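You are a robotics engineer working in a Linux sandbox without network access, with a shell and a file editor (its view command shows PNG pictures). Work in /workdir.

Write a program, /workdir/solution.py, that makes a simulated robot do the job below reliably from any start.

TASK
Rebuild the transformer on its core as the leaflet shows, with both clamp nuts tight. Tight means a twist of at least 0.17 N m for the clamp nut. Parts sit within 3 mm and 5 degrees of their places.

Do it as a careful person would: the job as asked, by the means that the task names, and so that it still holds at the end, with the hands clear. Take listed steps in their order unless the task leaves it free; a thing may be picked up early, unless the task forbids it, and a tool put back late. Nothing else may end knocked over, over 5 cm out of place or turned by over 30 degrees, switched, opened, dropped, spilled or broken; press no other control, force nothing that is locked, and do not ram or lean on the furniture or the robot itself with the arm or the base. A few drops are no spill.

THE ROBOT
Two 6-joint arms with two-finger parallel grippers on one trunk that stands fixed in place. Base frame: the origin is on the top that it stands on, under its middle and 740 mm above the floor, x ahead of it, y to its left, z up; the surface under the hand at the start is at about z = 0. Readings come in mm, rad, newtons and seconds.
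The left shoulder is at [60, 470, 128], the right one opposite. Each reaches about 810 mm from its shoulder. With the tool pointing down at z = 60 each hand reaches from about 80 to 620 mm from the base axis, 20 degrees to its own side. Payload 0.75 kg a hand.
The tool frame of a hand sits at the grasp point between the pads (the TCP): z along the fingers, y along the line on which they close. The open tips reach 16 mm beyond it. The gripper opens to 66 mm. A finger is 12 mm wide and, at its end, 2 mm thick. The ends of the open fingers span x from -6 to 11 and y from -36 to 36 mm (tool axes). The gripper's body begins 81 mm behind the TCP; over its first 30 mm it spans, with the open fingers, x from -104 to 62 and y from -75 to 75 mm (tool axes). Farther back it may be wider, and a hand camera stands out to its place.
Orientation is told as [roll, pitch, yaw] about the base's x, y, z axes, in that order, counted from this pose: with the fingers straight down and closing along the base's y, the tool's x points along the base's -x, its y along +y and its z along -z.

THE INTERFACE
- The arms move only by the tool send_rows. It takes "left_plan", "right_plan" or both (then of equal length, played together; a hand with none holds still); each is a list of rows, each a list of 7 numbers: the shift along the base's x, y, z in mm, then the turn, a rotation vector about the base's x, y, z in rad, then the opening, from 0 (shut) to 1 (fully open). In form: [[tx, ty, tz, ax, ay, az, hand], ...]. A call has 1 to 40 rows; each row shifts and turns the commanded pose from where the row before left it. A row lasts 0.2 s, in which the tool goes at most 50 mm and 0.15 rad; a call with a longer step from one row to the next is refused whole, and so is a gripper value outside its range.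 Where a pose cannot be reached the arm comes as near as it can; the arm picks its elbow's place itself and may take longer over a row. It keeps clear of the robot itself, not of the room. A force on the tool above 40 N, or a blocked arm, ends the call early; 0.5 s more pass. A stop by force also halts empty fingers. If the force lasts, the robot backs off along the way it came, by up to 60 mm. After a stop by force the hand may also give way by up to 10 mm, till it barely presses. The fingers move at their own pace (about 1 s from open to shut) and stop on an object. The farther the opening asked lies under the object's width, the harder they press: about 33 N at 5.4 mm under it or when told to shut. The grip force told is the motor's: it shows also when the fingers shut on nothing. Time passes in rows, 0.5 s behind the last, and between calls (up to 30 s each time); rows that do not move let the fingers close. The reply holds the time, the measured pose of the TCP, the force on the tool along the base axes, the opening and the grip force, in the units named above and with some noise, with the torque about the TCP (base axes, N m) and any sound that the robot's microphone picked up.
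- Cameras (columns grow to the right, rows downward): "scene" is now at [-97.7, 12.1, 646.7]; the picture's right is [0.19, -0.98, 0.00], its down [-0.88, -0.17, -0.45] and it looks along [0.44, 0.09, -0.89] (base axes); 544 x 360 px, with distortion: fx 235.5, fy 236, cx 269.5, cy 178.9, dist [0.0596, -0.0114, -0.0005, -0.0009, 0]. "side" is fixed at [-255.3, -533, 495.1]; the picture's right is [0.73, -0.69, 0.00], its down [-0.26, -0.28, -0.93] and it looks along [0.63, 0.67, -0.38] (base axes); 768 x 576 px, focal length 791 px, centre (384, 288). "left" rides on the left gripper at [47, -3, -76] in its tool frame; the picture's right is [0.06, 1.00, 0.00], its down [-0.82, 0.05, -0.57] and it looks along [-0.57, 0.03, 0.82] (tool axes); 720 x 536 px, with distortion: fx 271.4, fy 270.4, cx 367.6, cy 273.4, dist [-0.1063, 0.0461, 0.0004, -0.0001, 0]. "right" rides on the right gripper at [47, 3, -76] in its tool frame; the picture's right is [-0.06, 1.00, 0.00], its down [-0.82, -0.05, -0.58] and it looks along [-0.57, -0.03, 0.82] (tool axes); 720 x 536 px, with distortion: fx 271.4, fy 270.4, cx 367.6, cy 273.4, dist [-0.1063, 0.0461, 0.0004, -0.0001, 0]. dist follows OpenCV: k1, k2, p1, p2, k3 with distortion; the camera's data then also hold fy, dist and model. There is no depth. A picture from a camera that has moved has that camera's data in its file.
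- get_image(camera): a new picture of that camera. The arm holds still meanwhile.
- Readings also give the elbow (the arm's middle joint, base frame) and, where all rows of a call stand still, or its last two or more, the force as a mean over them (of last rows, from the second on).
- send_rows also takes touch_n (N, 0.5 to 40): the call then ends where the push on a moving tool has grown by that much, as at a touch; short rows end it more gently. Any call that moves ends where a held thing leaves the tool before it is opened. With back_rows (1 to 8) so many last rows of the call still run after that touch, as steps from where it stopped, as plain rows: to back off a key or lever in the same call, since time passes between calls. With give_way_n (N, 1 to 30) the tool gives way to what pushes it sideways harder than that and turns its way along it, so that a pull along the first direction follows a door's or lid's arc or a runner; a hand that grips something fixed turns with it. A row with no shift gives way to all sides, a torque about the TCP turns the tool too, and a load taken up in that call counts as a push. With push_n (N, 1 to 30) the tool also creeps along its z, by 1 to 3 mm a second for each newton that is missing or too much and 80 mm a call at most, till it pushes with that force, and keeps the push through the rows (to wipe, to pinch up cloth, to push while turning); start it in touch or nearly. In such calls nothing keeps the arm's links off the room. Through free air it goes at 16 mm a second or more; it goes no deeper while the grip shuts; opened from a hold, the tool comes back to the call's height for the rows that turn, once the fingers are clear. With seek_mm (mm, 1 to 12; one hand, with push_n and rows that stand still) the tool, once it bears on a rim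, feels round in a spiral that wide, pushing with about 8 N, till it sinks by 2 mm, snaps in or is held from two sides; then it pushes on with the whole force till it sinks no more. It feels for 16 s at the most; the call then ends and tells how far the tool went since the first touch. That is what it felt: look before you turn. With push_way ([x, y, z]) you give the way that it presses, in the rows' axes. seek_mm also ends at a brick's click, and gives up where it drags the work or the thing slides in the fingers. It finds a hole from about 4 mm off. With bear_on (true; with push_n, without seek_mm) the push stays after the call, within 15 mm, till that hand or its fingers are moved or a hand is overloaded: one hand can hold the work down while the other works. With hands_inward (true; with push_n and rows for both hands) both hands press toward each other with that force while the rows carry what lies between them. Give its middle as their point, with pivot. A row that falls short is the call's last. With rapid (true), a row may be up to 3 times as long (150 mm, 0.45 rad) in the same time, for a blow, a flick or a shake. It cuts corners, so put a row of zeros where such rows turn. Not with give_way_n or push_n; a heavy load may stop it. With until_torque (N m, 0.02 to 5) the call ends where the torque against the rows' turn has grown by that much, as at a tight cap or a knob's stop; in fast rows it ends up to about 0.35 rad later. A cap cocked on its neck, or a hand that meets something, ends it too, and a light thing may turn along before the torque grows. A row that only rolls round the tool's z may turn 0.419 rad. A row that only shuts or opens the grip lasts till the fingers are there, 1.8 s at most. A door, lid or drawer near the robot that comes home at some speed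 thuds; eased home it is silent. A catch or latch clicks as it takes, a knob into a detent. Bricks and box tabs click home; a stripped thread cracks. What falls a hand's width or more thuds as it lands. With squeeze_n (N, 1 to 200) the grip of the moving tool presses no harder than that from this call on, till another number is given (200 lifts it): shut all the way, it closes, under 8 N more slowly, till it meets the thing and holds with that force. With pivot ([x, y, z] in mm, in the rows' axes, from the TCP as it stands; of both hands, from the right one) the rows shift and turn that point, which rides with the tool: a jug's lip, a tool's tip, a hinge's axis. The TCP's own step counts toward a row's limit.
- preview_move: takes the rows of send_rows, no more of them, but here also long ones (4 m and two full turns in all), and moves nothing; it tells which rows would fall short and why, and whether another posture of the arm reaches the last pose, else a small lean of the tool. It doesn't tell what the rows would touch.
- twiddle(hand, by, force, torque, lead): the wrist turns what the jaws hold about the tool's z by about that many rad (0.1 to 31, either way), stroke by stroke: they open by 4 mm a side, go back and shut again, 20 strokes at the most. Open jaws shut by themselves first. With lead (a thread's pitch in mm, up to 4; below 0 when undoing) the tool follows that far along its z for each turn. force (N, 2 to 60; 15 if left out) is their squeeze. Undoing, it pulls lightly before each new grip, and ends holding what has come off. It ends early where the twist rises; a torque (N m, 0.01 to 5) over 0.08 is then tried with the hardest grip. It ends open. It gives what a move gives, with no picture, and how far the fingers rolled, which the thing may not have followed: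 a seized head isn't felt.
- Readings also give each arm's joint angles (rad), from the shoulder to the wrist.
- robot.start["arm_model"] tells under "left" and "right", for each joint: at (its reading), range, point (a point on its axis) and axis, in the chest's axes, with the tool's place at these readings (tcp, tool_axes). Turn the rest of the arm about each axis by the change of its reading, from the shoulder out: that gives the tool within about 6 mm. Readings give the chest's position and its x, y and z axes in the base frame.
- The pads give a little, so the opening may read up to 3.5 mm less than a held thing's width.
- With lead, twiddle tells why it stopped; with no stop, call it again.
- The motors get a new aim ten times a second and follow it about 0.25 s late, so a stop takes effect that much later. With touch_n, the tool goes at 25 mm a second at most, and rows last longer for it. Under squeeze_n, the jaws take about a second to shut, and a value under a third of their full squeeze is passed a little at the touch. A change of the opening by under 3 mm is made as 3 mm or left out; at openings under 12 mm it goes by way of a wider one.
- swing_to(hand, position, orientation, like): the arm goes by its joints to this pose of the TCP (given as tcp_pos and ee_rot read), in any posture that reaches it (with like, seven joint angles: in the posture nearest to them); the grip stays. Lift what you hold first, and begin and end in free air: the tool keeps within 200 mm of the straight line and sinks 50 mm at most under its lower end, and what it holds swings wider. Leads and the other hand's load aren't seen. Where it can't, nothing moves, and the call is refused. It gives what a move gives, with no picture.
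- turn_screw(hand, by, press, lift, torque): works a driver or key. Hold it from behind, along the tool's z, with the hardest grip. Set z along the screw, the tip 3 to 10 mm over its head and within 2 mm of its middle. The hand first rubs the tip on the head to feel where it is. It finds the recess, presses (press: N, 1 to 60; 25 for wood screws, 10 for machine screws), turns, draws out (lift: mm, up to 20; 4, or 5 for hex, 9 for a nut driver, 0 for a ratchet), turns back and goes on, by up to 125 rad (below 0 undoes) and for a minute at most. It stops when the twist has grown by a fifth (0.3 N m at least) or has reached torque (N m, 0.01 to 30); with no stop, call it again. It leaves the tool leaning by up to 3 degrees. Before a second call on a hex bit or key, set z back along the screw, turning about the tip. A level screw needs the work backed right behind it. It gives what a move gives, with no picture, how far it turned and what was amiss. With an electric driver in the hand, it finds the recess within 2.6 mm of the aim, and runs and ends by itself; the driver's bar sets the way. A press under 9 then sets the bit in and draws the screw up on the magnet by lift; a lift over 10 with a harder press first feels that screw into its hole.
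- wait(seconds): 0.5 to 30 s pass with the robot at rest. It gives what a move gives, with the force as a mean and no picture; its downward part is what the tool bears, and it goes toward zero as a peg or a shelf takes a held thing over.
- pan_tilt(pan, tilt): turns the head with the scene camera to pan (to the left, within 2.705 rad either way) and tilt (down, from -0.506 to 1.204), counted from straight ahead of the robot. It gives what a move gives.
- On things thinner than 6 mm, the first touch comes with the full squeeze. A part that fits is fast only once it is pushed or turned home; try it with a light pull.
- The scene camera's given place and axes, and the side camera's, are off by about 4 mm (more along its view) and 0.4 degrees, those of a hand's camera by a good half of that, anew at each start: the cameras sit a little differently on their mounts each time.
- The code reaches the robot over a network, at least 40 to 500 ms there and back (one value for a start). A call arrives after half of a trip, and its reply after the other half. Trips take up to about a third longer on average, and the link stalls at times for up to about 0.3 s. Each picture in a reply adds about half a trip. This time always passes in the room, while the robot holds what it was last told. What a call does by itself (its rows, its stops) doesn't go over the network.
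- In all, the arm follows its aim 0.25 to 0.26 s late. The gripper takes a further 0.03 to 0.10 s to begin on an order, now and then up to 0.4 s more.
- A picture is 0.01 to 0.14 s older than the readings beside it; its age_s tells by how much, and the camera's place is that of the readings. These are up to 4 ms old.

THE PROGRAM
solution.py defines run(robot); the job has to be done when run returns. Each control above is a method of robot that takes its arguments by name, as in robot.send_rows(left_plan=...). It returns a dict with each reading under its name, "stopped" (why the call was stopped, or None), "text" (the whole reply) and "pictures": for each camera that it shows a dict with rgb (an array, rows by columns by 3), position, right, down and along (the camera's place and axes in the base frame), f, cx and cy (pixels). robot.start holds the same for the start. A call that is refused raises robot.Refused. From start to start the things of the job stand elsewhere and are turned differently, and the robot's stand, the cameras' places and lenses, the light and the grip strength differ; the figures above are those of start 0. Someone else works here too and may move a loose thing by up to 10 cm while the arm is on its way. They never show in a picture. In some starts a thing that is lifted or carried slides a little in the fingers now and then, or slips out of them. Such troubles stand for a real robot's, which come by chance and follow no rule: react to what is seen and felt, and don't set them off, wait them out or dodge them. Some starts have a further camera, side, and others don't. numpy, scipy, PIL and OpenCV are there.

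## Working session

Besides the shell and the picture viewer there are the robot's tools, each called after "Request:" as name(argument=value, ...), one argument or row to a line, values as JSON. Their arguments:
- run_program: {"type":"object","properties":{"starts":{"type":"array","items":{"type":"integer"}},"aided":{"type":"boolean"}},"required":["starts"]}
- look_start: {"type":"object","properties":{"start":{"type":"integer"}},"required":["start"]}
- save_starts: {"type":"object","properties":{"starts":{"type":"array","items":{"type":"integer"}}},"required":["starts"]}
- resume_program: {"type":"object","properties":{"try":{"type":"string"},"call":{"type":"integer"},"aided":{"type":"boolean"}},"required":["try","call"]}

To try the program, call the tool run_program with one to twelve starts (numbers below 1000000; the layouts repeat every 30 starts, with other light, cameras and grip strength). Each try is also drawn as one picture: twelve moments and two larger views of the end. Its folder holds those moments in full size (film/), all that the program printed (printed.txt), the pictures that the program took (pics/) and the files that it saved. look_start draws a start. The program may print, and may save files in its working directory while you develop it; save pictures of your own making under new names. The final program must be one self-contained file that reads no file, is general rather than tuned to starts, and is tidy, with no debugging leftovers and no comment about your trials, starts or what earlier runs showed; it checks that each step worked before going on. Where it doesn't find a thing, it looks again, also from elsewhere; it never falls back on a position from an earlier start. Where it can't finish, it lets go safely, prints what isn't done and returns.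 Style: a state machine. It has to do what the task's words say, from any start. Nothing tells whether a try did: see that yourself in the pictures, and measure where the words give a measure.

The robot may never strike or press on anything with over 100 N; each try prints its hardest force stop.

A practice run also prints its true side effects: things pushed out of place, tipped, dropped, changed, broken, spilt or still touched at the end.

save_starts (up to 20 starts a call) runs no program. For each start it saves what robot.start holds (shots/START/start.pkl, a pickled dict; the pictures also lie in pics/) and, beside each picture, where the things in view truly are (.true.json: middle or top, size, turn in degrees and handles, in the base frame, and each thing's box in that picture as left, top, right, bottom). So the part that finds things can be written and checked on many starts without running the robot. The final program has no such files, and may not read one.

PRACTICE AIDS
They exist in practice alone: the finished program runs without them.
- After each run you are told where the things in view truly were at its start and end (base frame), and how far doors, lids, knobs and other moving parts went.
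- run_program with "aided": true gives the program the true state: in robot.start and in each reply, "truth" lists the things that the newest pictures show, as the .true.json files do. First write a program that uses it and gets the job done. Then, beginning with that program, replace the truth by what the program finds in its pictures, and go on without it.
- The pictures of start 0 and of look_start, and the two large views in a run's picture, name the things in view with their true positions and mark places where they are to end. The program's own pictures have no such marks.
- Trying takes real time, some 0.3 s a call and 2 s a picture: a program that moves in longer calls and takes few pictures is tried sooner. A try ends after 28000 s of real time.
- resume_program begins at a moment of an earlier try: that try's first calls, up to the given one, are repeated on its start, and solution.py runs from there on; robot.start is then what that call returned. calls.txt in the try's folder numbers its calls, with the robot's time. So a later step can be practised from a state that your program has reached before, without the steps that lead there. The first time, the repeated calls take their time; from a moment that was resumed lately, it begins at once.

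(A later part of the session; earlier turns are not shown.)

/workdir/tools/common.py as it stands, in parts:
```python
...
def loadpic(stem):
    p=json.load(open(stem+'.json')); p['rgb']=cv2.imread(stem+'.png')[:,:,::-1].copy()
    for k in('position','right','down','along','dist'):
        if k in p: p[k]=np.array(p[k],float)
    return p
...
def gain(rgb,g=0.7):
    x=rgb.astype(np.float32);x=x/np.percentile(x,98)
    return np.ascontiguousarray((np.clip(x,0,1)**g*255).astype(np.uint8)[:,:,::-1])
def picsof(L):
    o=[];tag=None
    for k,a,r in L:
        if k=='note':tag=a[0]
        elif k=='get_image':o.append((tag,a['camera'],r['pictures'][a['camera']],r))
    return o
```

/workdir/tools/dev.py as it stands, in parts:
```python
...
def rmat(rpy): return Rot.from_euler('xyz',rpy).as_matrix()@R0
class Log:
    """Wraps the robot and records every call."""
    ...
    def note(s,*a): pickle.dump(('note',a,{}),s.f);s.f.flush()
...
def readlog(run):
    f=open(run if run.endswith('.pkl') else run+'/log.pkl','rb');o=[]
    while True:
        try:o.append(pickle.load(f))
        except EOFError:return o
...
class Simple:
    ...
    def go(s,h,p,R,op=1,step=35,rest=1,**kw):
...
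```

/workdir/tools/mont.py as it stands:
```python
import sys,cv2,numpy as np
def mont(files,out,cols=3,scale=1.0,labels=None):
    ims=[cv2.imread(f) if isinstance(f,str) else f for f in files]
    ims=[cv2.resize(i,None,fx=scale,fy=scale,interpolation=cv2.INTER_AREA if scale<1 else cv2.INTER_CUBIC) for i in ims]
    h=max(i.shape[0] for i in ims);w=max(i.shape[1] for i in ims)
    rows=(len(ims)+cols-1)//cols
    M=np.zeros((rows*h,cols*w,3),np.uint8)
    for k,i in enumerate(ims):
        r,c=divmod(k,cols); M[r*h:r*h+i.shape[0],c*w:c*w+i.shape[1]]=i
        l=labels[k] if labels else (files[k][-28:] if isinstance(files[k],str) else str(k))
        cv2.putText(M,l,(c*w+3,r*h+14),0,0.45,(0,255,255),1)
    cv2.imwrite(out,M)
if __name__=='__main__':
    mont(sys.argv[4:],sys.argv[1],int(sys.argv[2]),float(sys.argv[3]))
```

View /workdir/view/m1.png

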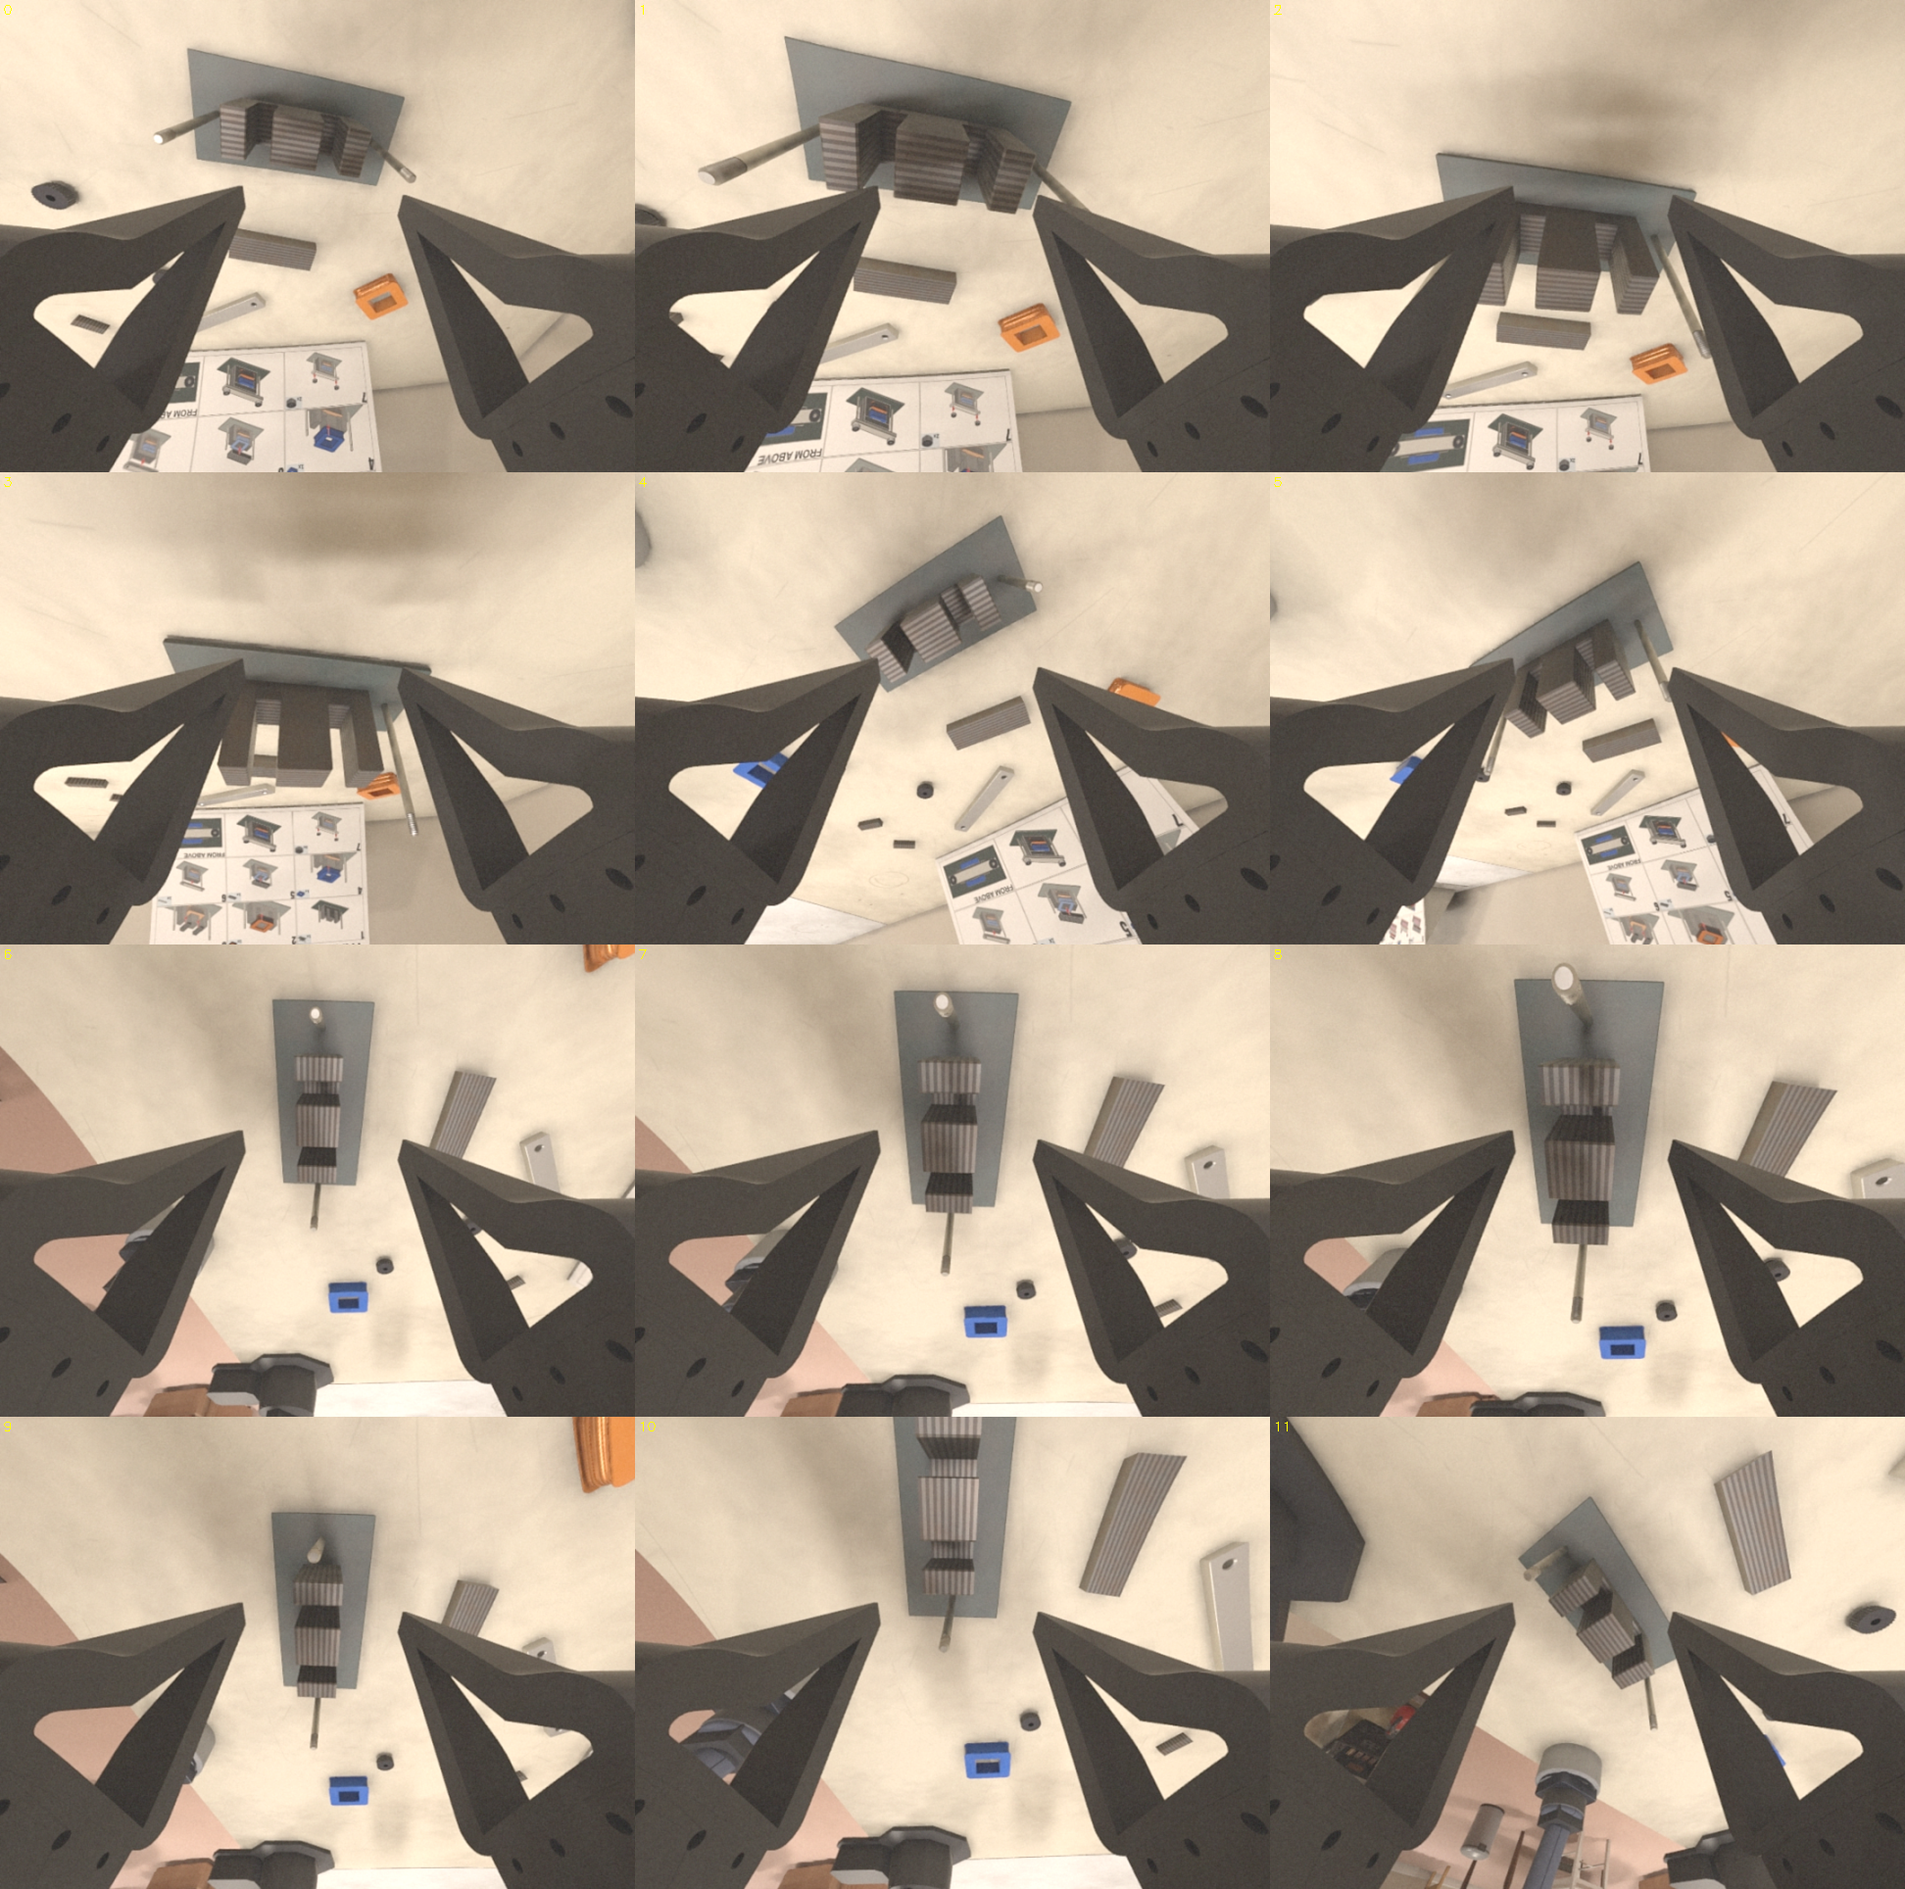

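View /workdir/view/m2.png

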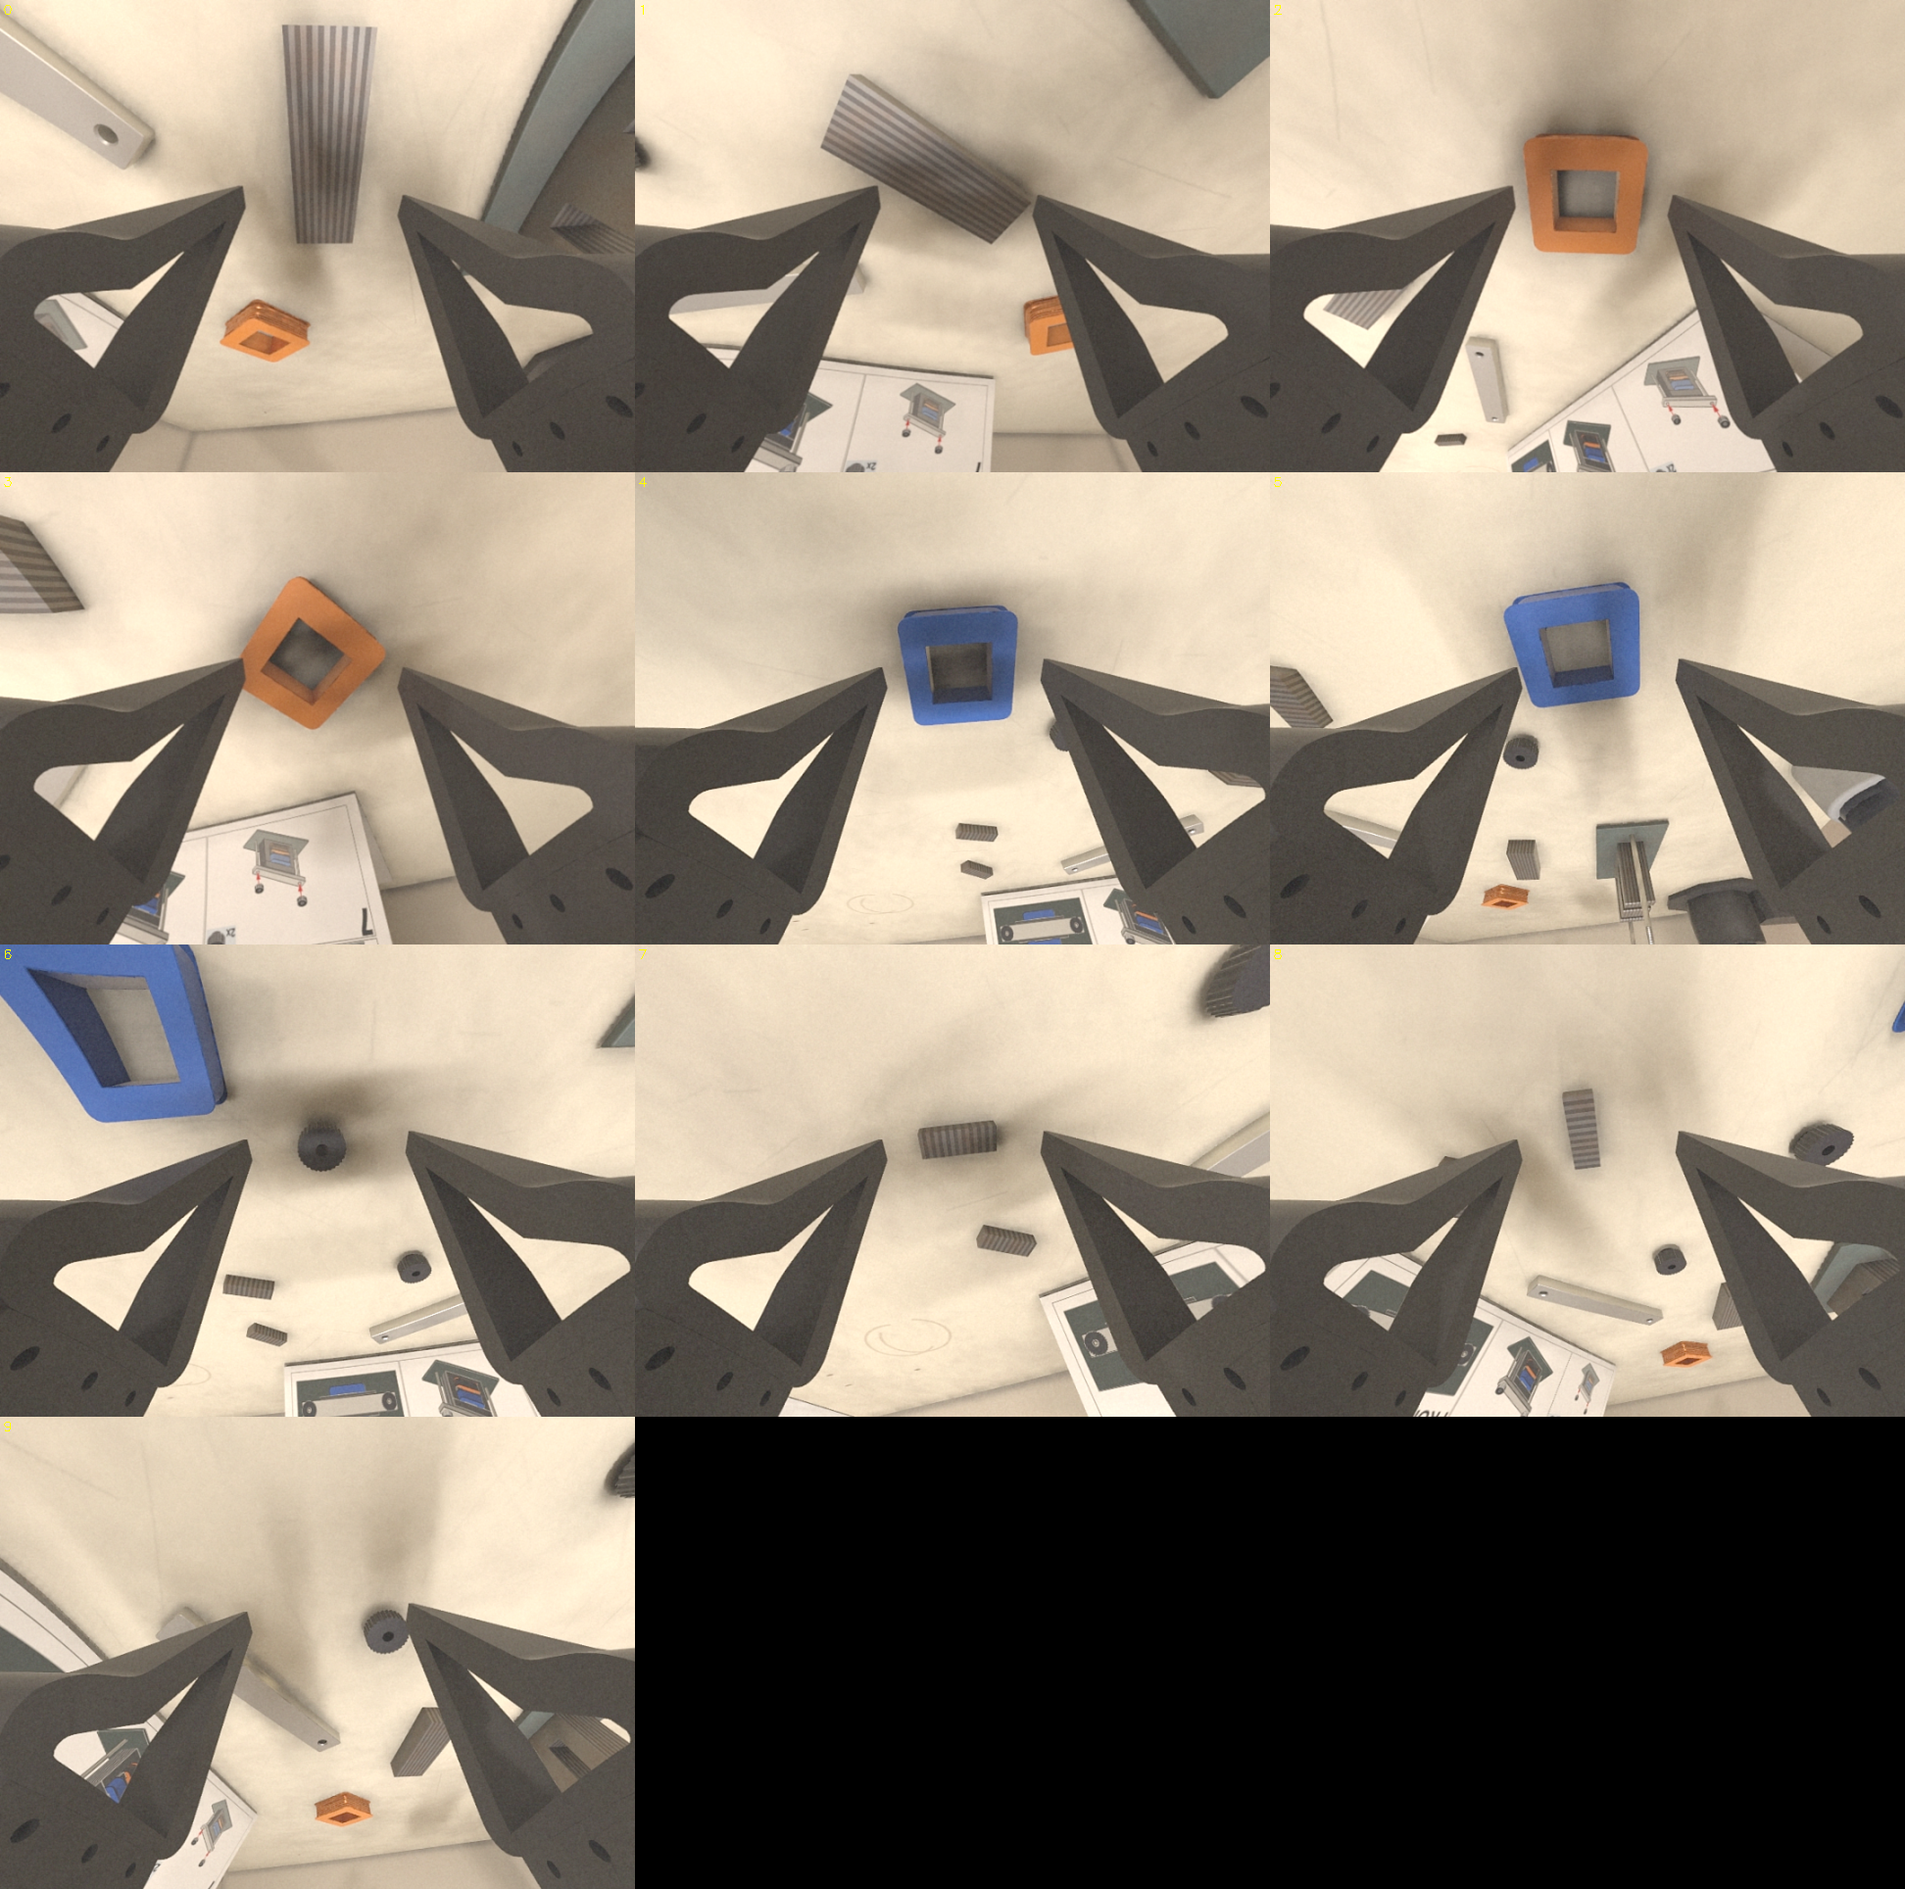

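```bash
cd /workdir; python3 - <<'E'
import sys; sys.path.insert(0,'tools')
from common import *; from dev import *; from mont import mont
L=readlog('runs/004_start1');P=picsof(L)
def crop(i,x0,y0,w,h,s): return cv2.resize(gain(P[i][2]['rgb'],0.55)[y0:y0+h,x0:x0+w],None,fx=s,fy=s,interpolation=cv2.INTER_CUBIC)
mont([crop(3,230,200,260,220,2.6),crop(1,60,90,300,150,2.25),crop(15,60,100,130,110,5.2),crop(27,0,60,420,220,1.6)],'view/m1.png',2,1)
E
```

```text
(no output)
```

View /workdir/view/m1.png

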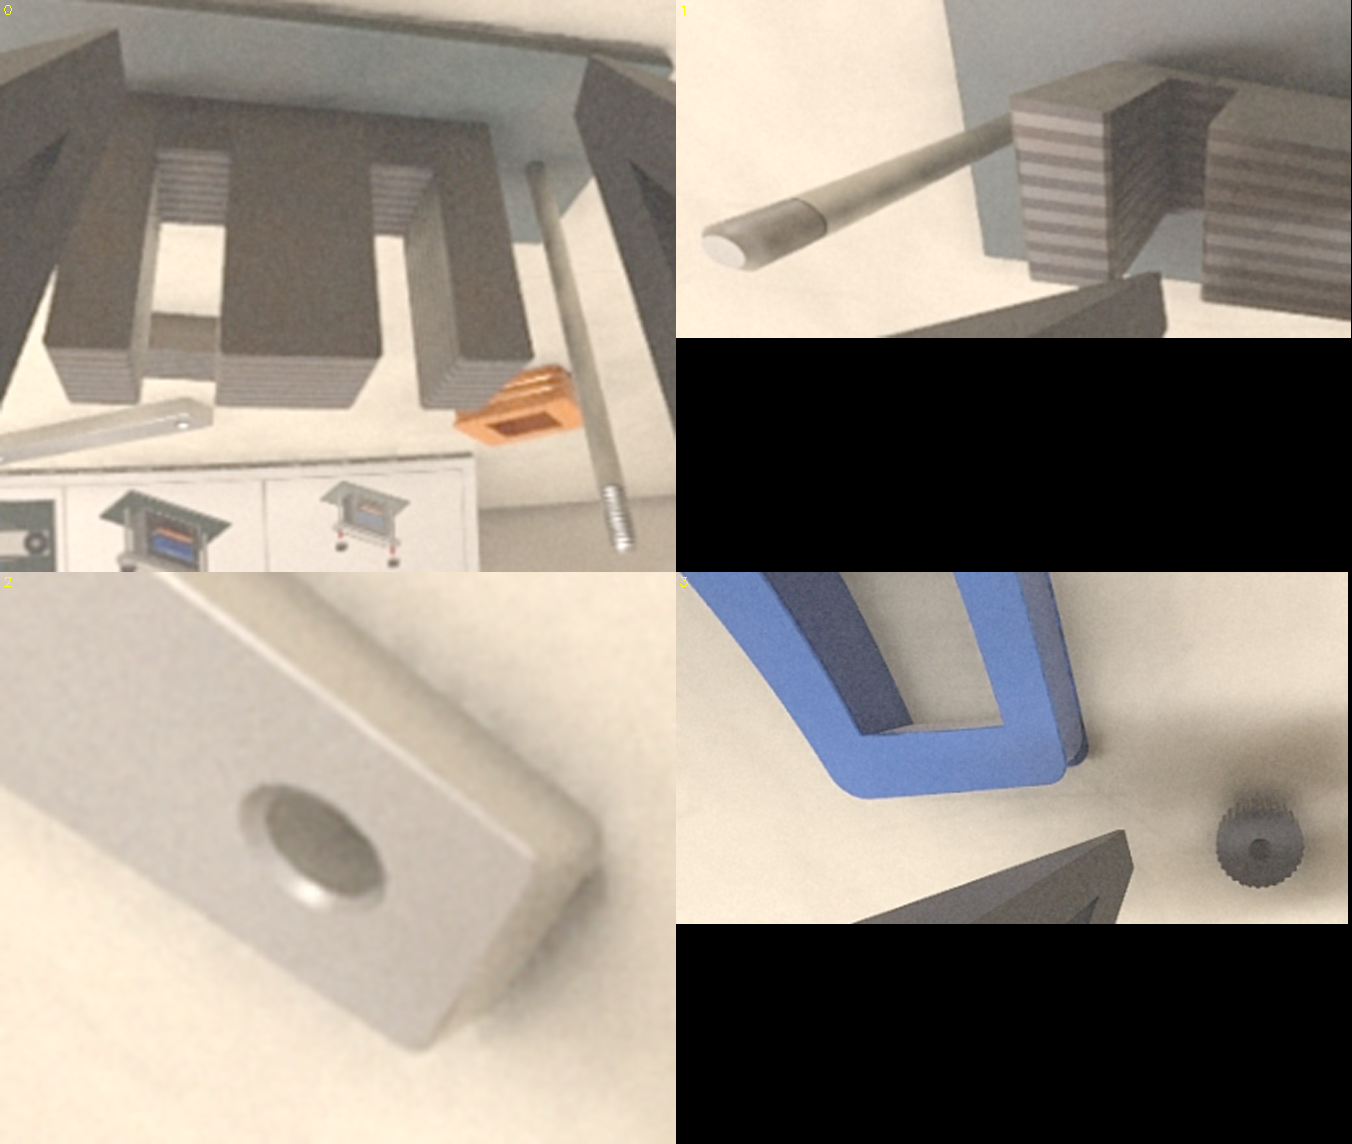

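```bash
cd /workdir; mkdir -p src; cat > src/a_geometry.py <<'E'
import math

import cv2
import numpy as np
from scipy.spatial import ConvexHull
from scipy.spatial.transform import Rotation

UP = np.array([0.0, 0.0, 1.0])
DOWN = np.diag([-1.0, 1.0, -1.0])          # tool axes with the fingers straight down
rad, norm = math.radians, np.linalg.norm


# ---------------------------------------------------------------- geometry

def rotation(vector):
    return cv2.Rodrigues(np.asarray(vector, float))[0]


def rotvec(matrix):
    return Rotation.from_matrix(matrix[:3, :3]).as_rotvec()


def pose(place=(0, 0, 0), axes=None):
    T = np.eye(4)
    T[:3, 3] = place
    if axes is not None:
        T[:3, :3] = axes
    return T


def flat_pose(x, y, yaw, z=0.0):
    return pose((x, y, z), rotation((0, 0, yaw)))


def inverse(T):
    return pose(-T[:3, :3].T @ T[:3, 3], T[:3, :3].T)


def apply(T, points):
    return np.asarray(points, float) @ T[:3, :3].T + T[:3, 3]


def shifted(T, shift):
    return pose(T[:3, 3] + shift, T[:3, :3])


def yaw_of(T):
    return math.atan2(T[1, 0], T[0, 0])


def lean_of(T):
    """Angle between a frame's z axis and the vertical line."""
    return math.acos(min(1.0, abs(T[2, 2])))


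def wrap(angle, period=2 * math.pi):
    return (angle + period / 2) % period - period / 2


def unit(v):
    return v / np.maximum(norm(v, axis=-1, keepdims=True), 1e-9)


def difference(goal, now):
    """Shift and rotation vector that take one pose to the other."""
    return np.r_[goal[:3, 3] - now[:3, 3], rotvec(goal[:3, :3] @ now[:3, :3].T)]


def stepped(T, step):
    return pose(T[:3, 3] + step[:3], rotation(step[3:]) @ T[:3, :3])


def screw(twist):
    """The rigid motion of a twist (velocity of the origin, angular velocity)."""
    v, w = twist[:3], twist[3:]
    angle = max(norm(w), 1e-6)
    wv = np.cross(w, v)
    return pose(v + wv * (1 - math.cos(angle)) / angle ** 2
                + np.cross(w, wv) * (angle - math.sin(angle)) / angle ** 3, rotation(w))


def freedoms(frame, sigmas):
    """Twists along and about a frame's axes, each scaled by its standard deviation (mm, degrees)."""
    axes, origin = frame[:3, :3].T, frame[:3, 3]
    shifts = [np.r_[a, 0, 0, 0] * s for a, s in zip(axes, sigmas[:3]) if s]
    turns = [np.r_[np.cross(origin, a), a] * rad(s) for a, s in zip(axes, sigmas[3:]) if s]
    return np.array(shifts + turns)


E
cat > src/b_shapes.py <<'E'
# ---------------------------------------------------------------- models of the parts

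TABLE, FINGER, PLATE, IRON, STEEL, COPPER, TAPE, BLACK = range(8)
# Rough brightness of each material as a share of the table's.
SHADE = np.array([1.0, 0.15, 0.3, 0.3, 0.75, 0.5, 0.35, 0.2])


def rectangle(x0, x1, y0, y1):
    return [(x0, y0), (x1, y0), (x1, y1), (x0, y1)]


def circle(x, y, r, n=24):
    return [(x + r * math.cos(a), y + r * math.sin(a)) for a in np.arange(n) * 2 * math.pi / n]


class Shape:
    """A rigid body made of convex solids, with sample points along its edges."""

    def __init__(self, spacing=2.0):
        self.spacing = spacing
        self.solids = []                    # (planes, material, corner points)
        self.edges = np.zeros((0, 13))      # point, tangent, two face normals, 1 for a mark on a face

    def hull(self, points, material):
        planes = np.unique(ConvexHull(points).equations.round(5), axis=0)
        self.solids.append((planes, material, np.asarray(points, float)))
        return self

    def line(self, a, b, n1, n2, mark=0):
        a, b = np.asarray(a, float), np.asarray(b, float)
        count = max(1, round(norm(b - a) / self.spacing))
        rows = [np.r_[a + (b - a) * (i + 0.5) / count, unit(b - a), n1, n2, mark] for i in range(count)]
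        self.edges = np.vstack([self.edges, rows])

    def prism(self, outline, z0, z1, material, edges=True):
        """An upright prism over a counter-clockwise outline."""
        corners = np.c_[outline, np.zeros(len(outline))]
        self.hull(np.vstack([corners + z0 * UP, corners + z1 * UP]), material)
        following = np.roll(corners, -1, axis=0)
        sides = unit(np.cross(following - corners, UP))
        for i in range(len(corners) if edges else 0):
            self.line(corners[i] + z1 * UP, following[i] + z1 * UP, sides[i], UP)
            self.line(corners[i] + z0 * UP, following[i] + z0 * UP, sides[i], -UP)
            self.line(corners[i] + z0 * UP, corners[i] + z1 * UP, sides[i], sides[i - 1])
        return self

    def hole(self, x, y, z, r):
        """The rim of a round hole in a top face."""
        rim = np.c_[circle(x, y, r, 20), np.full(20, z)]
        for a, b in zip(rim, np.roll(rim, -1, axis=0)):
            self.line(a, b, UP, UP, mark=1)
        return self

    def corners(self):
        return np.vstack([points for _, _, points in self.solids])


def cast(bodies, origin, rays):
    """Distance, material and face normal that each ray meets first among posed shapes."""
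    depth = np.full(len(rays), np.inf)
    material = np.full(len(rays), TABLE)
    normal = np.zeros((len(rays), 3))
    for shape, T in bodies:
        start, ways = apply(inverse(T), origin), rays @ T[:3, :3]
        for planes, kind, _ in shape.solids:
            slope = ways @ planes[:, :3].T
            reach = -(planes[:, :3] @ start + planes[:, 3]) / np.where(slope == 0, 1e-12, slope)
            entries = np.where(slope < 0, reach, -np.inf)
            entry, leave = entries.max(1), np.where(slope < 0, np.inf, reach).min(1)
            hit = np.flatnonzero((entry < leave) & (entry > 0) & (entry < depth))
            depth[hit], material[hit] = entry[hit], kind
            normal[hit] = planes[entries[hit].argmax(1), :3] @ T[:3, :3].T
    return depth, material, normal


E
cat > src/c_fit.py <<'E'
# ---------------------------------------------------------------- fitting models to pictures

class View:
    """A picture with its lens model; camera is its pose in the base frame."""

    def __init__(self, picture):
        self.rgb = cv2.GaussianBlur(np.asarray(picture["rgb"], np.float32), (0, 0), 0.6)
        self.focal = np.array([picture["f"], picture.get("fy", picture["f"])])
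        self.centre = np.array([picture["cx"], picture["cy"]]) + PIXEL_ORIGIN
        self.dist = np.array(picture.get("dist", np.zeros(5)), float)
        u, _, v = np.linalg.svd(np.array([picture["right"], picture["down"], picture["along"]]).T)
        self.camera = pose(picture["position"], u @ v)
        self.size = np.array(self.rgb.shape[1::-1])

    def distort(self, xy):
        k1, k2, p1, p2, k3 = self.dist
        x, y = xy[..., 0], xy[..., 1]
        r2 = np.minimum(x * x + y * y, 4.0)
        g = 1 + r2 * (k1 + r2 * (k2 + r2 * k3))
        return np.stack([x * g + 2 * p1 * x * y + p2 * (r2 + 2 * x * x),
                         y * g + p1 * (r2 + 2 * y * y) + 2 * p2 * x * y], -1)

    def project(self, points):
        local = apply(inverse(self.camera), points)
        return self.distort(local[..., :2] / np.maximum(local[..., 2:], 1.0)) * self.focal + self.centre

    def rays(self, pixels):
        seen = (np.asarray(pixels, float) - self.centre) / self.focal
        xy = seen.copy()
        for _ in range(12):
            xy += 0.9 * (seen - self.distort(xy))
        return unit(np.concatenate([xy, np.ones_like(xy[..., :1])], -1)) @ self.camera[:3, :3].T

    def inside(self, pixels, margin=4):
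        return ((pixels > margin) & (pixels < self.size - 1 - margin)).all(-1)

    def colours(self, pixels):
        """Colours at a two-dimensional array of pixel places."""
        return cv2.remap(self.rgb, pixels.astype(np.float32), None, cv2.INTER_LINEAR,
                         borderMode=cv2.BORDER_REPLICATE)


class Outline:
    """The edges of a posed shape that a view should show, given the other bodies round it."""

    def __init__(self, view, shape, T, others=()):
        eye = view.camera[:3, 3]
        edges = shape.edges
        sight = edges[:, :3] - apply(inverse(T), eye)
        front1, front2 = ((edges[:, k:k + 3] * sight).sum(1) < 0 for k in (6, 9))
        mark = edges[:, 12] > 0
        rounded = ((edges[:, 6:9] * edges[:, 9:12]).sum(1) > 0.8) & ~mark
        edges = edges[np.where(rounded, front1 != front2, front1 | front2)]
        points = apply(T, edges[:, :3])
        pixels = view.project(points)
        along = view.project(points + 0.5 * edges[:, 3:6] @ T[:3, :3].T) - pixels
        scale = view.focal[0] / norm(points - eye, axis=1)
        keep = view.inside(pixels) & (norm(along, axis=1) > 0.1 * scale)
        edges, points, pixels, along = edges[keep], points[keep], pixels[keep], unit(along[keep])
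        across = np.c_[-along[:, 1], along[:, 0]]
        bodies = [(shape, T), *others]
        distance = norm(points - eye, axis=1)
        keep = cast(bodies, eye, unit(points - eye))[0] > distance - 1.5
        (d1, m1, n1), (d2, m2, n2) = (cast(bodies, eye, view.rays(pixels + s * across)) for s in (-0.8, 0.8))
        far1, far2 = np.minimum(d1, 1e4), np.minimum(d2, 1e4)
        keep &= (m1 != m2) | ((n1 * n2).sum(1) < 0.7) | (abs(far1 - far2) > 8) | (edges[:, 12] > 0)
        keep &= (np.minimum(d1, d2) > distance - 8) & (m1 != FINGER) & (m2 != FINGER)
        self.local, self.pixels = edges[keep, :3], pixels[keep]
        self.along, self.across = along[keep], across[keep]
        self.sides = np.c_[m1, m2][keep]
        self.mark = edges[keep, 12] > 0
        # +1 or -1 where the picture must get brighter or darker across the edge, else 0.
        contrast = np.log(SHADE[self.sides[:, 1]] / SHADE[self.sides[:, 0]])
        self.sign = np.sign(contrast) * (abs(contrast) > 0.6) * (self.sides != STEEL).all(1)

    def __len__(self):
        return len(self.local)

    def find(self, view, span, count=4):
        """Offsets and strengths of the best steps in colour across each edge point."""
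        offsets = np.arange(-span - 1, span + 1.1, 0.5)
        line = self.pixels[:, None] + offsets[:, None] * self.across[:, None]
        profile = sum(view.colours(line + s * self.along[:, None]) for s in (-1.5, 0, 1.5)) / 3
        step = profile[:, 2:] - profile[:, :-2]
        size = norm(step, axis=2)
        size[step.sum(2) * self.sign[:, None] < 0] = 0
        before, middle, after = size[:, :-2], size[:, 1:-1], size[:, 2:]
        peaks = np.where((middle > before) & (middle >= after), middle, 0)
        place = offsets[2:-2] + 0.25 * (before - after) / np.minimum(before - 2 * middle + after, -1e-6)
        contrast = peaks / (norm(profile[:, 2:-2], axis=2) + 30)
        best = np.argsort(-contrast, axis=1)[:, :count]
        contrast = np.take_along_axis(contrast, best, 1)
        typical = np.where(self.sign != 0, 0.08, 0.03)[:, None]
        strength = contrast ** 2 / (contrast ** 2 + typical ** 2)
        return np.take_along_axis(place, best, 1), strength


class Fit:
    """A shape's pose fitted to a view. The pose moves by the twists in free, each with a unit prior."""

    def __init__(self, view, shape, T, free, others=(), attached=(), start=None, spans=(8, 4, 2.5)):
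        self.amounts = np.zeros(len(free)) if start is None else np.array(start, float)
        self.score, self.count = 0.0, 0
        self.information = np.eye(len(free))
        for span in spans:
            self.pose = screw(self.amounts @ free) @ T
            self.outline = Outline(view, shape, self.pose, [*others, *((s, self.pose @ P) for s, P in attached)])
            if len(self.outline) < 12:
                self.score = 0.0
                return
            self.settle(view, free, span)
        self.pose = screw(self.amounts @ free) @ T

    def settle(self, view, free, span):
        """Match edge points softly to the steps found, tightening the match as the pose converges."""
        outline = self.outline
        place, strength = outline.find(view, span)
        points = apply(self.pose, outline.local)
        moved = points + 1e-2 * (free[:, None, :3] + np.cross(free[:, None, 3:], points))
        J = ((view.project(moved) - outline.pixels) * outline.across).sum(2).T / 1e-2
        change = np.zeros(len(free))
        for sigma in np.geomspace(span / 2, max(0.6, span / 6), 8):
            error = place - (J @ change)[:, None]
            weight = strength * np.exp(-0.5 * (error / sigma) ** 2)
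            weight /= weight.sum(1, keepdims=True) + 0.15
            trust = EDGE_TRUST / sigma ** 2
            self.information = trust * (J.T * weight.sum(1)) @ J + np.eye(len(free))
            change += np.linalg.solve(self.information,
                                      trust * J.T @ (weight * error).sum(1) - self.amounts - change)
        self.amounts = self.amounts + change
        error = place - (J @ change)[:, None]
        self.support = (strength * np.exp(-0.5 * (error / 0.8) ** 2)).max(1)
        self.score, self.count = float(self.support.mean()), len(outline)
        self.weight, self.error = weight, error


E
cat > tools/lib.py <<'E'
import glob,sys
sys.path.insert(0,'/workdir/tools')
from common import *
from dev import *
from mont import mont
PIXEL_ORIGIN=-0.5
EDGE_TRUST=0.1
for _f in sorted(glob.glob('/workdir/src/*.py')):
    exec(compile(open(_f).read(),_f,'exec'))
def draw(view,fits,scale=1,box=None,g=0.6):
    im=gain(view.rgb,g)
    if box is None: box=(0,0,*view.size)
    if box=='auto':
        px=np.vstack([(f.outline if hasattr(f,'outline') else f).pixels for f in fits]); lo=np.maximum(px.min(0)-15,0).astype(int);hi=np.minimum(px.max(0)+15,view.size).astype(int);box=(*lo,*(hi-lo))
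    x,y,w,h=box
    if scale>20: scale=scale/max(w,h)
    im=cv2.resize(im[y:y+h,x:x+w],None,fx=scale,fy=scale,interpolation=cv2.INTER_CUBIC)
    for f in fits:
        if hasattr(f,'outline'):
            if not f.count: continue
            px=view.project(apply(f.pose,f.outline.local));sup=f.support if len(f.support)==len(px) else np.zeros(len(px))
        else: px=f.pixels;sup=np.ones(len(px))
        for p,s in zip(px,sup):
            q=(p-[x,y]+0.5)*scale-0.5
            cv2.circle(im,(int(round(q[0]*4)),int(round(q[1]*4))),3,(0,255,0) if s>0.4 else (0,0,255),-1,cv2.LINE_AA,2)
    return im
def tpose(t): return flat_pose(t['centre'][0],t['centre'][1],rad(t['yaw']),t['foot_top_z'][0])
def rpose(r,h): return pose(r[h+'_tcp_pos'],rmat(r[h+'_ee_rot']))
E
cat > tools/t1.py <<'E'
from lib import *
L=readlog('runs/004_start1');P=picsof(L)
def core(t=4,base=20,top=68,w=48,o=32,c=16,d=16,dc=15,sx=68,sr=3,sh=106,px=88,py=42):
    s=Shape().prism(rectangle(-px,px,-py,py),0,t,PLATE).prism(rectangle(-w,w,-d,d),t,base,IRON)
    s.prism(rectangle(-w,-o,-d,d),base,top,IRON).prism(rectangle(o,w,-d,d),base,top,IRON).prism(rectangle(-c,c,-dc,dc),base,top,IRON)
    for x in(-sx,sx): s.prism(circle(x,0,sr),t,sh,STEEL)
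    return s
if __name__=='__main__':
    S=core();T=flat_pose(229,151,rad(-100));ims=[]
    for i in (0,1,3,7):
        v=View(P[i][2]); ims.append(draw(v,[Outline(v,S,T)],450,'auto'))
    mont(ims,'view/m1.png',2,1)
E
python3 tools/t1.py
```

```text
(no output)
```

View /workdir/view/m1.png

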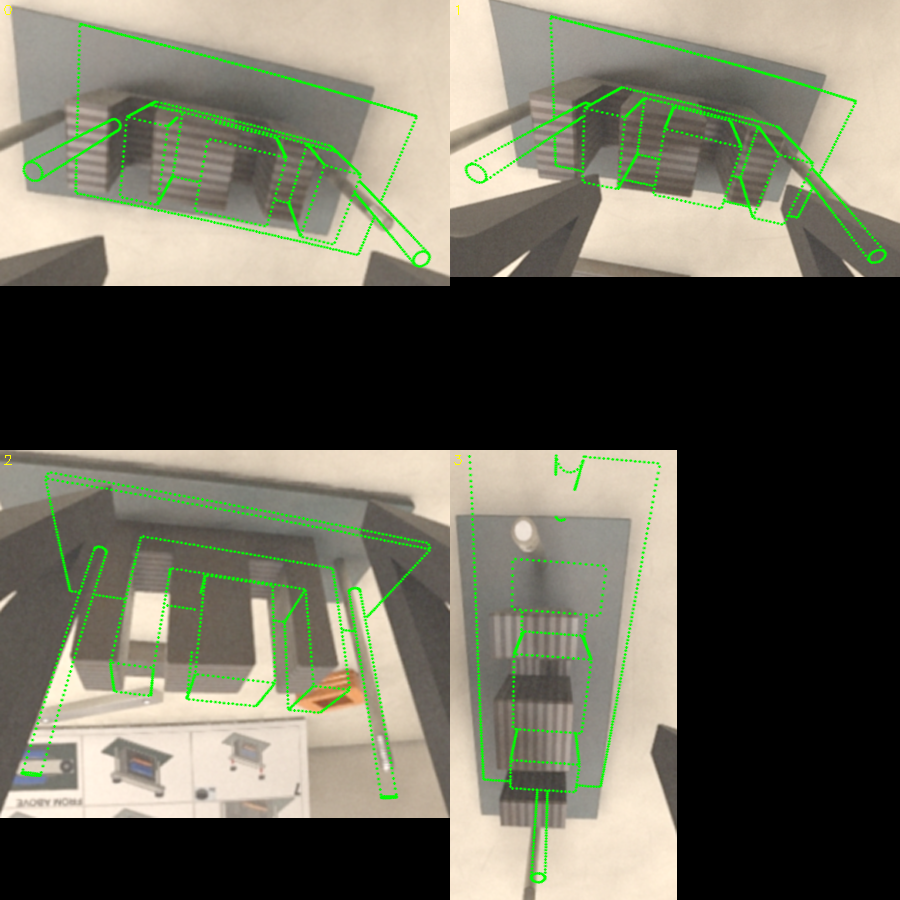

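```bash
cd /workdir; cat > solution.py <<'E'
import sys; sys.path.insert(0,'/workdir/tools')
from dev import *
def run(robot):
    robot=Log(robot);S=Simple(robot)
    def snap(h,tag):
        robot.note(tag);robot.get_image(camera=h)
    for h,p,y in(('right',[330,-330,60],-0.6),('left',[420,400,80],0.0)):
        S.go(h,[p[0],p[1],200],[0,0,y]);S.go(h,p,[0,0.45,y])
        for op in(1,0.85,0.6,0.36,0.2,0):
            r=S.go(h,p,[0,0.45,y],op=op,rest=3);print(h,op,r[h+'_opening'],r[h+'_finger_force']);snap(h,'open')
        S.go(h,[p[0],p[1],200],[0,0,y])
    h='right'
    for base in([330,-200,130],[420,-70,130]):
        robot.note('hyst',base)
        p=np.array(base,float);S.go(h,p,[0,0,0])
        for ax in range(3):
            for s in [1]*7+[-1]*14+[1]*7:
                p[ax]+=3*s;S.go(h,p,[0,0,0],rest=0)
        a=np.zeros(3)
        for ax in range(3):
            for s in [1]*4+[-1]*8+[1]*4:
                a[ax]+=0.015*s;S.go(h,p,a,rest=0)
        for k in range(3): robot.wait(seconds=2)
E
```

```text
(no output)
```

Request:
run_program(
  starts=[1],
)

```text
start 1: the program ran to its end; ended at 253 s after 302 calls; force stops 0; side effects: none; picture: runs/005_start1/film.png
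truly, at the start (base frame, mm): transformer core middle [229.0, 151.0, 53.0], turned -100.0 degrees; bare winding middle [452.0, 261.0, 10.0], turned -57.0 degrees; taped winding middle [228.0, -154.0, 10.0], turned 176.0 degrees; iron yoke middle [361.0, 118.0, 8.0], turned 75.0 degrees; clamp bar middle [484.0, 21.0, 5.0], turned 116.0 degrees; small iron shunt middle [491.0, -163.0, 5.0], turned 134.0 degrees; small iron shunt middle [406.0, -157.0, 5.0], turned 158.0 degrees; clamp nut middle [400.0, -22.0, 7.0], turned -3.0 degrees; clamp nut middle [287.0, -83.0, 7.0], turned -119.0 degrees; leaflet middle [671.0, 47.0, 133.0], turned -89.0 degrees
truly, at the end (base frame, mm): transformer core middle [229.0, 151.0, 53.0], turned -100.0 degrees; bare winding middle [452.0, 261.0, 10.0], turned -57.0 degrees; taped winding middle [228.0, -154.0, 10.0], turned 176.0 degrees; iron yoke middle [361.0, 118.0, 8.0], turned 75.0 degrees; clamp bar middle [484.0, 21.0, 5.0], turned 116.0 degrees; small iron shunt middle [491.0, -163.0, 5.0], turned 134.0 degrees; small iron shunt middle [406.0, -157.0, 5.0], turned 158.0 degrees; clamp nut middle [400.0, -22.0, 7.0], turned -3.0 degrees; clamp nut middle [287.0, -83.0, 7.0], turned -119.0 degrees; leaflet middle [671.0, 47.0, 133.0], turned -89.0 degrees
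right 1 66.0 0.1
right 0.85 55.9 0.0
right 0.6 40.0 0.2
right 0.36 23.9 0.0
right 0.2 13.0 0.0
right 0 0.0 22.6
left 1 66.0 0.0
left 0.85 55.9 0.0
left 0.6 40.0 0.0
left 0.36 23.9 0.0
left 0.2 13.0 0.0
left 0 0.0 22.6
```

```bash
cd /workdir; cat > tools/plot.py <<'E'
import cv2,numpy as np
COL=[(200,0,0),(0,140,0),(0,0,220),(160,0,160),(0,150,200),(0,0,0),(150,150,0)]
def plot(series,w=400,h=260,title='',dots=False):
    im=np.full((h,w,3),255,np.uint8)
    X=np.concatenate([np.asarray(s[0],float) for s in series]);Y=np.concatenate([np.asarray(s[1],float) for s in series])
    x0,x1,y0,y1=X.min(),X.max()+1e-9,Y.min(),Y.max()+1e-9
    f=lambda x,y:(int(45+(x-x0)/(x1-x0)*(w-55)),int(h-18-(y-y0)/(y1-y0)*(h-40)))
    if y0<0<y1:cv2.line(im,f(x0,0),f(x1,0),(200,200,200))
    for k,(x,y) in enumerate(series):
        pts=[f(a,b) for a,b in zip(x,y)]
        if not dots:cv2.polylines(im,[np.array(pts)],False,COL[k%7],1,cv2.LINE_AA)
        for p in pts:cv2.circle(im,p,2 if dots else 1,COL[k%7],-1)
    for t,p in((f'{y1:.3g}',(1,30)),(f'{y0:.3g}',(1,h-18)),(f'{x0:.3g}',(45,h-3)),(f'{x1:.3g}',(w-45,h-3)),(title,(60,12))):cv2.putText(im,t,p,0,0.42,(0,0,0),1,cv2.LINE_AA)
    return im
E
cat > tools/t2.py <<'E'
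from lib import *
from plot import plot
L=readlog('runs/005_start1');st=L[0][2];h='right';K=Kin(st['arm_model'][h])
cmd=rpose(st,h);D=[];on=False
for k,a,r in L[1:]:
    if k=='note' and a[0]=='hyst':on=True
    if k=='send_rows' and h+'_plan' in a:
        for row in a[h+'_plan']:cmd=stepped(cmd,np.array(row[:6]))
    if on and k in('send_rows','wait'):
        T=rpose(r,h);q=jq(r,h);p,R=K.fk(q)
        D.append((K.ik(cmd[:3,3],cmd[:3,:3],q),K.ik(T[:3,3],T[:3,:3],q),q,difference(T,cmd),difference(T,pose(p,R)),np.r_[r[h+'_force'],r[h+'_wrist_torque']]))
D=np.array(D);print(D.shape,'fk resid',D[:,4].mean(0).round(4),D[:,4].std(0).round(4),'ik-q',(D[:,1]-D[:,2]).std(0).round(4))
n=np.arange(len(D));ims=[]
for j in range(6):
    sl=[slice(0,136),slice(136,None)]
    ims.append(plot([((D[s,0,j]-D[s,0,j][0])*1000,(D[s,0,j]-D[s,1,j])*1000) for s in sl],title=f'j{j} cmd-meas (mrad) vs cmd'))
ims.append(plot([(n,D[:,3,i]) for i in range(3)],title='pos err'));ims.append(plot([(n,D[:,3,i]*1000) for i in range(3,6)],title='rot err'));ims.append(plot([(n,D[:,5,i]) for i in range(3)],title='force'))
mont(ims,'view/m1.png',3,1,['']*9)
P=picsof(L);mont([gain(P[i][2]['rgb'],0.5) for i in(0,3,5,11)],'view/m2.png',2,0.8)
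E
python3 tools/t2.py
```

```text
(272, 6, 6) fk resid [-0.0088 -0.0075  0.0642  0.0002  0.0001  0.0001] [0.28   0.2803 0.3127 0.001  0.001  0.0011] ik-q [0.0007 0.0009 0.0013 0.0009 0.0012 0.001 ]
```

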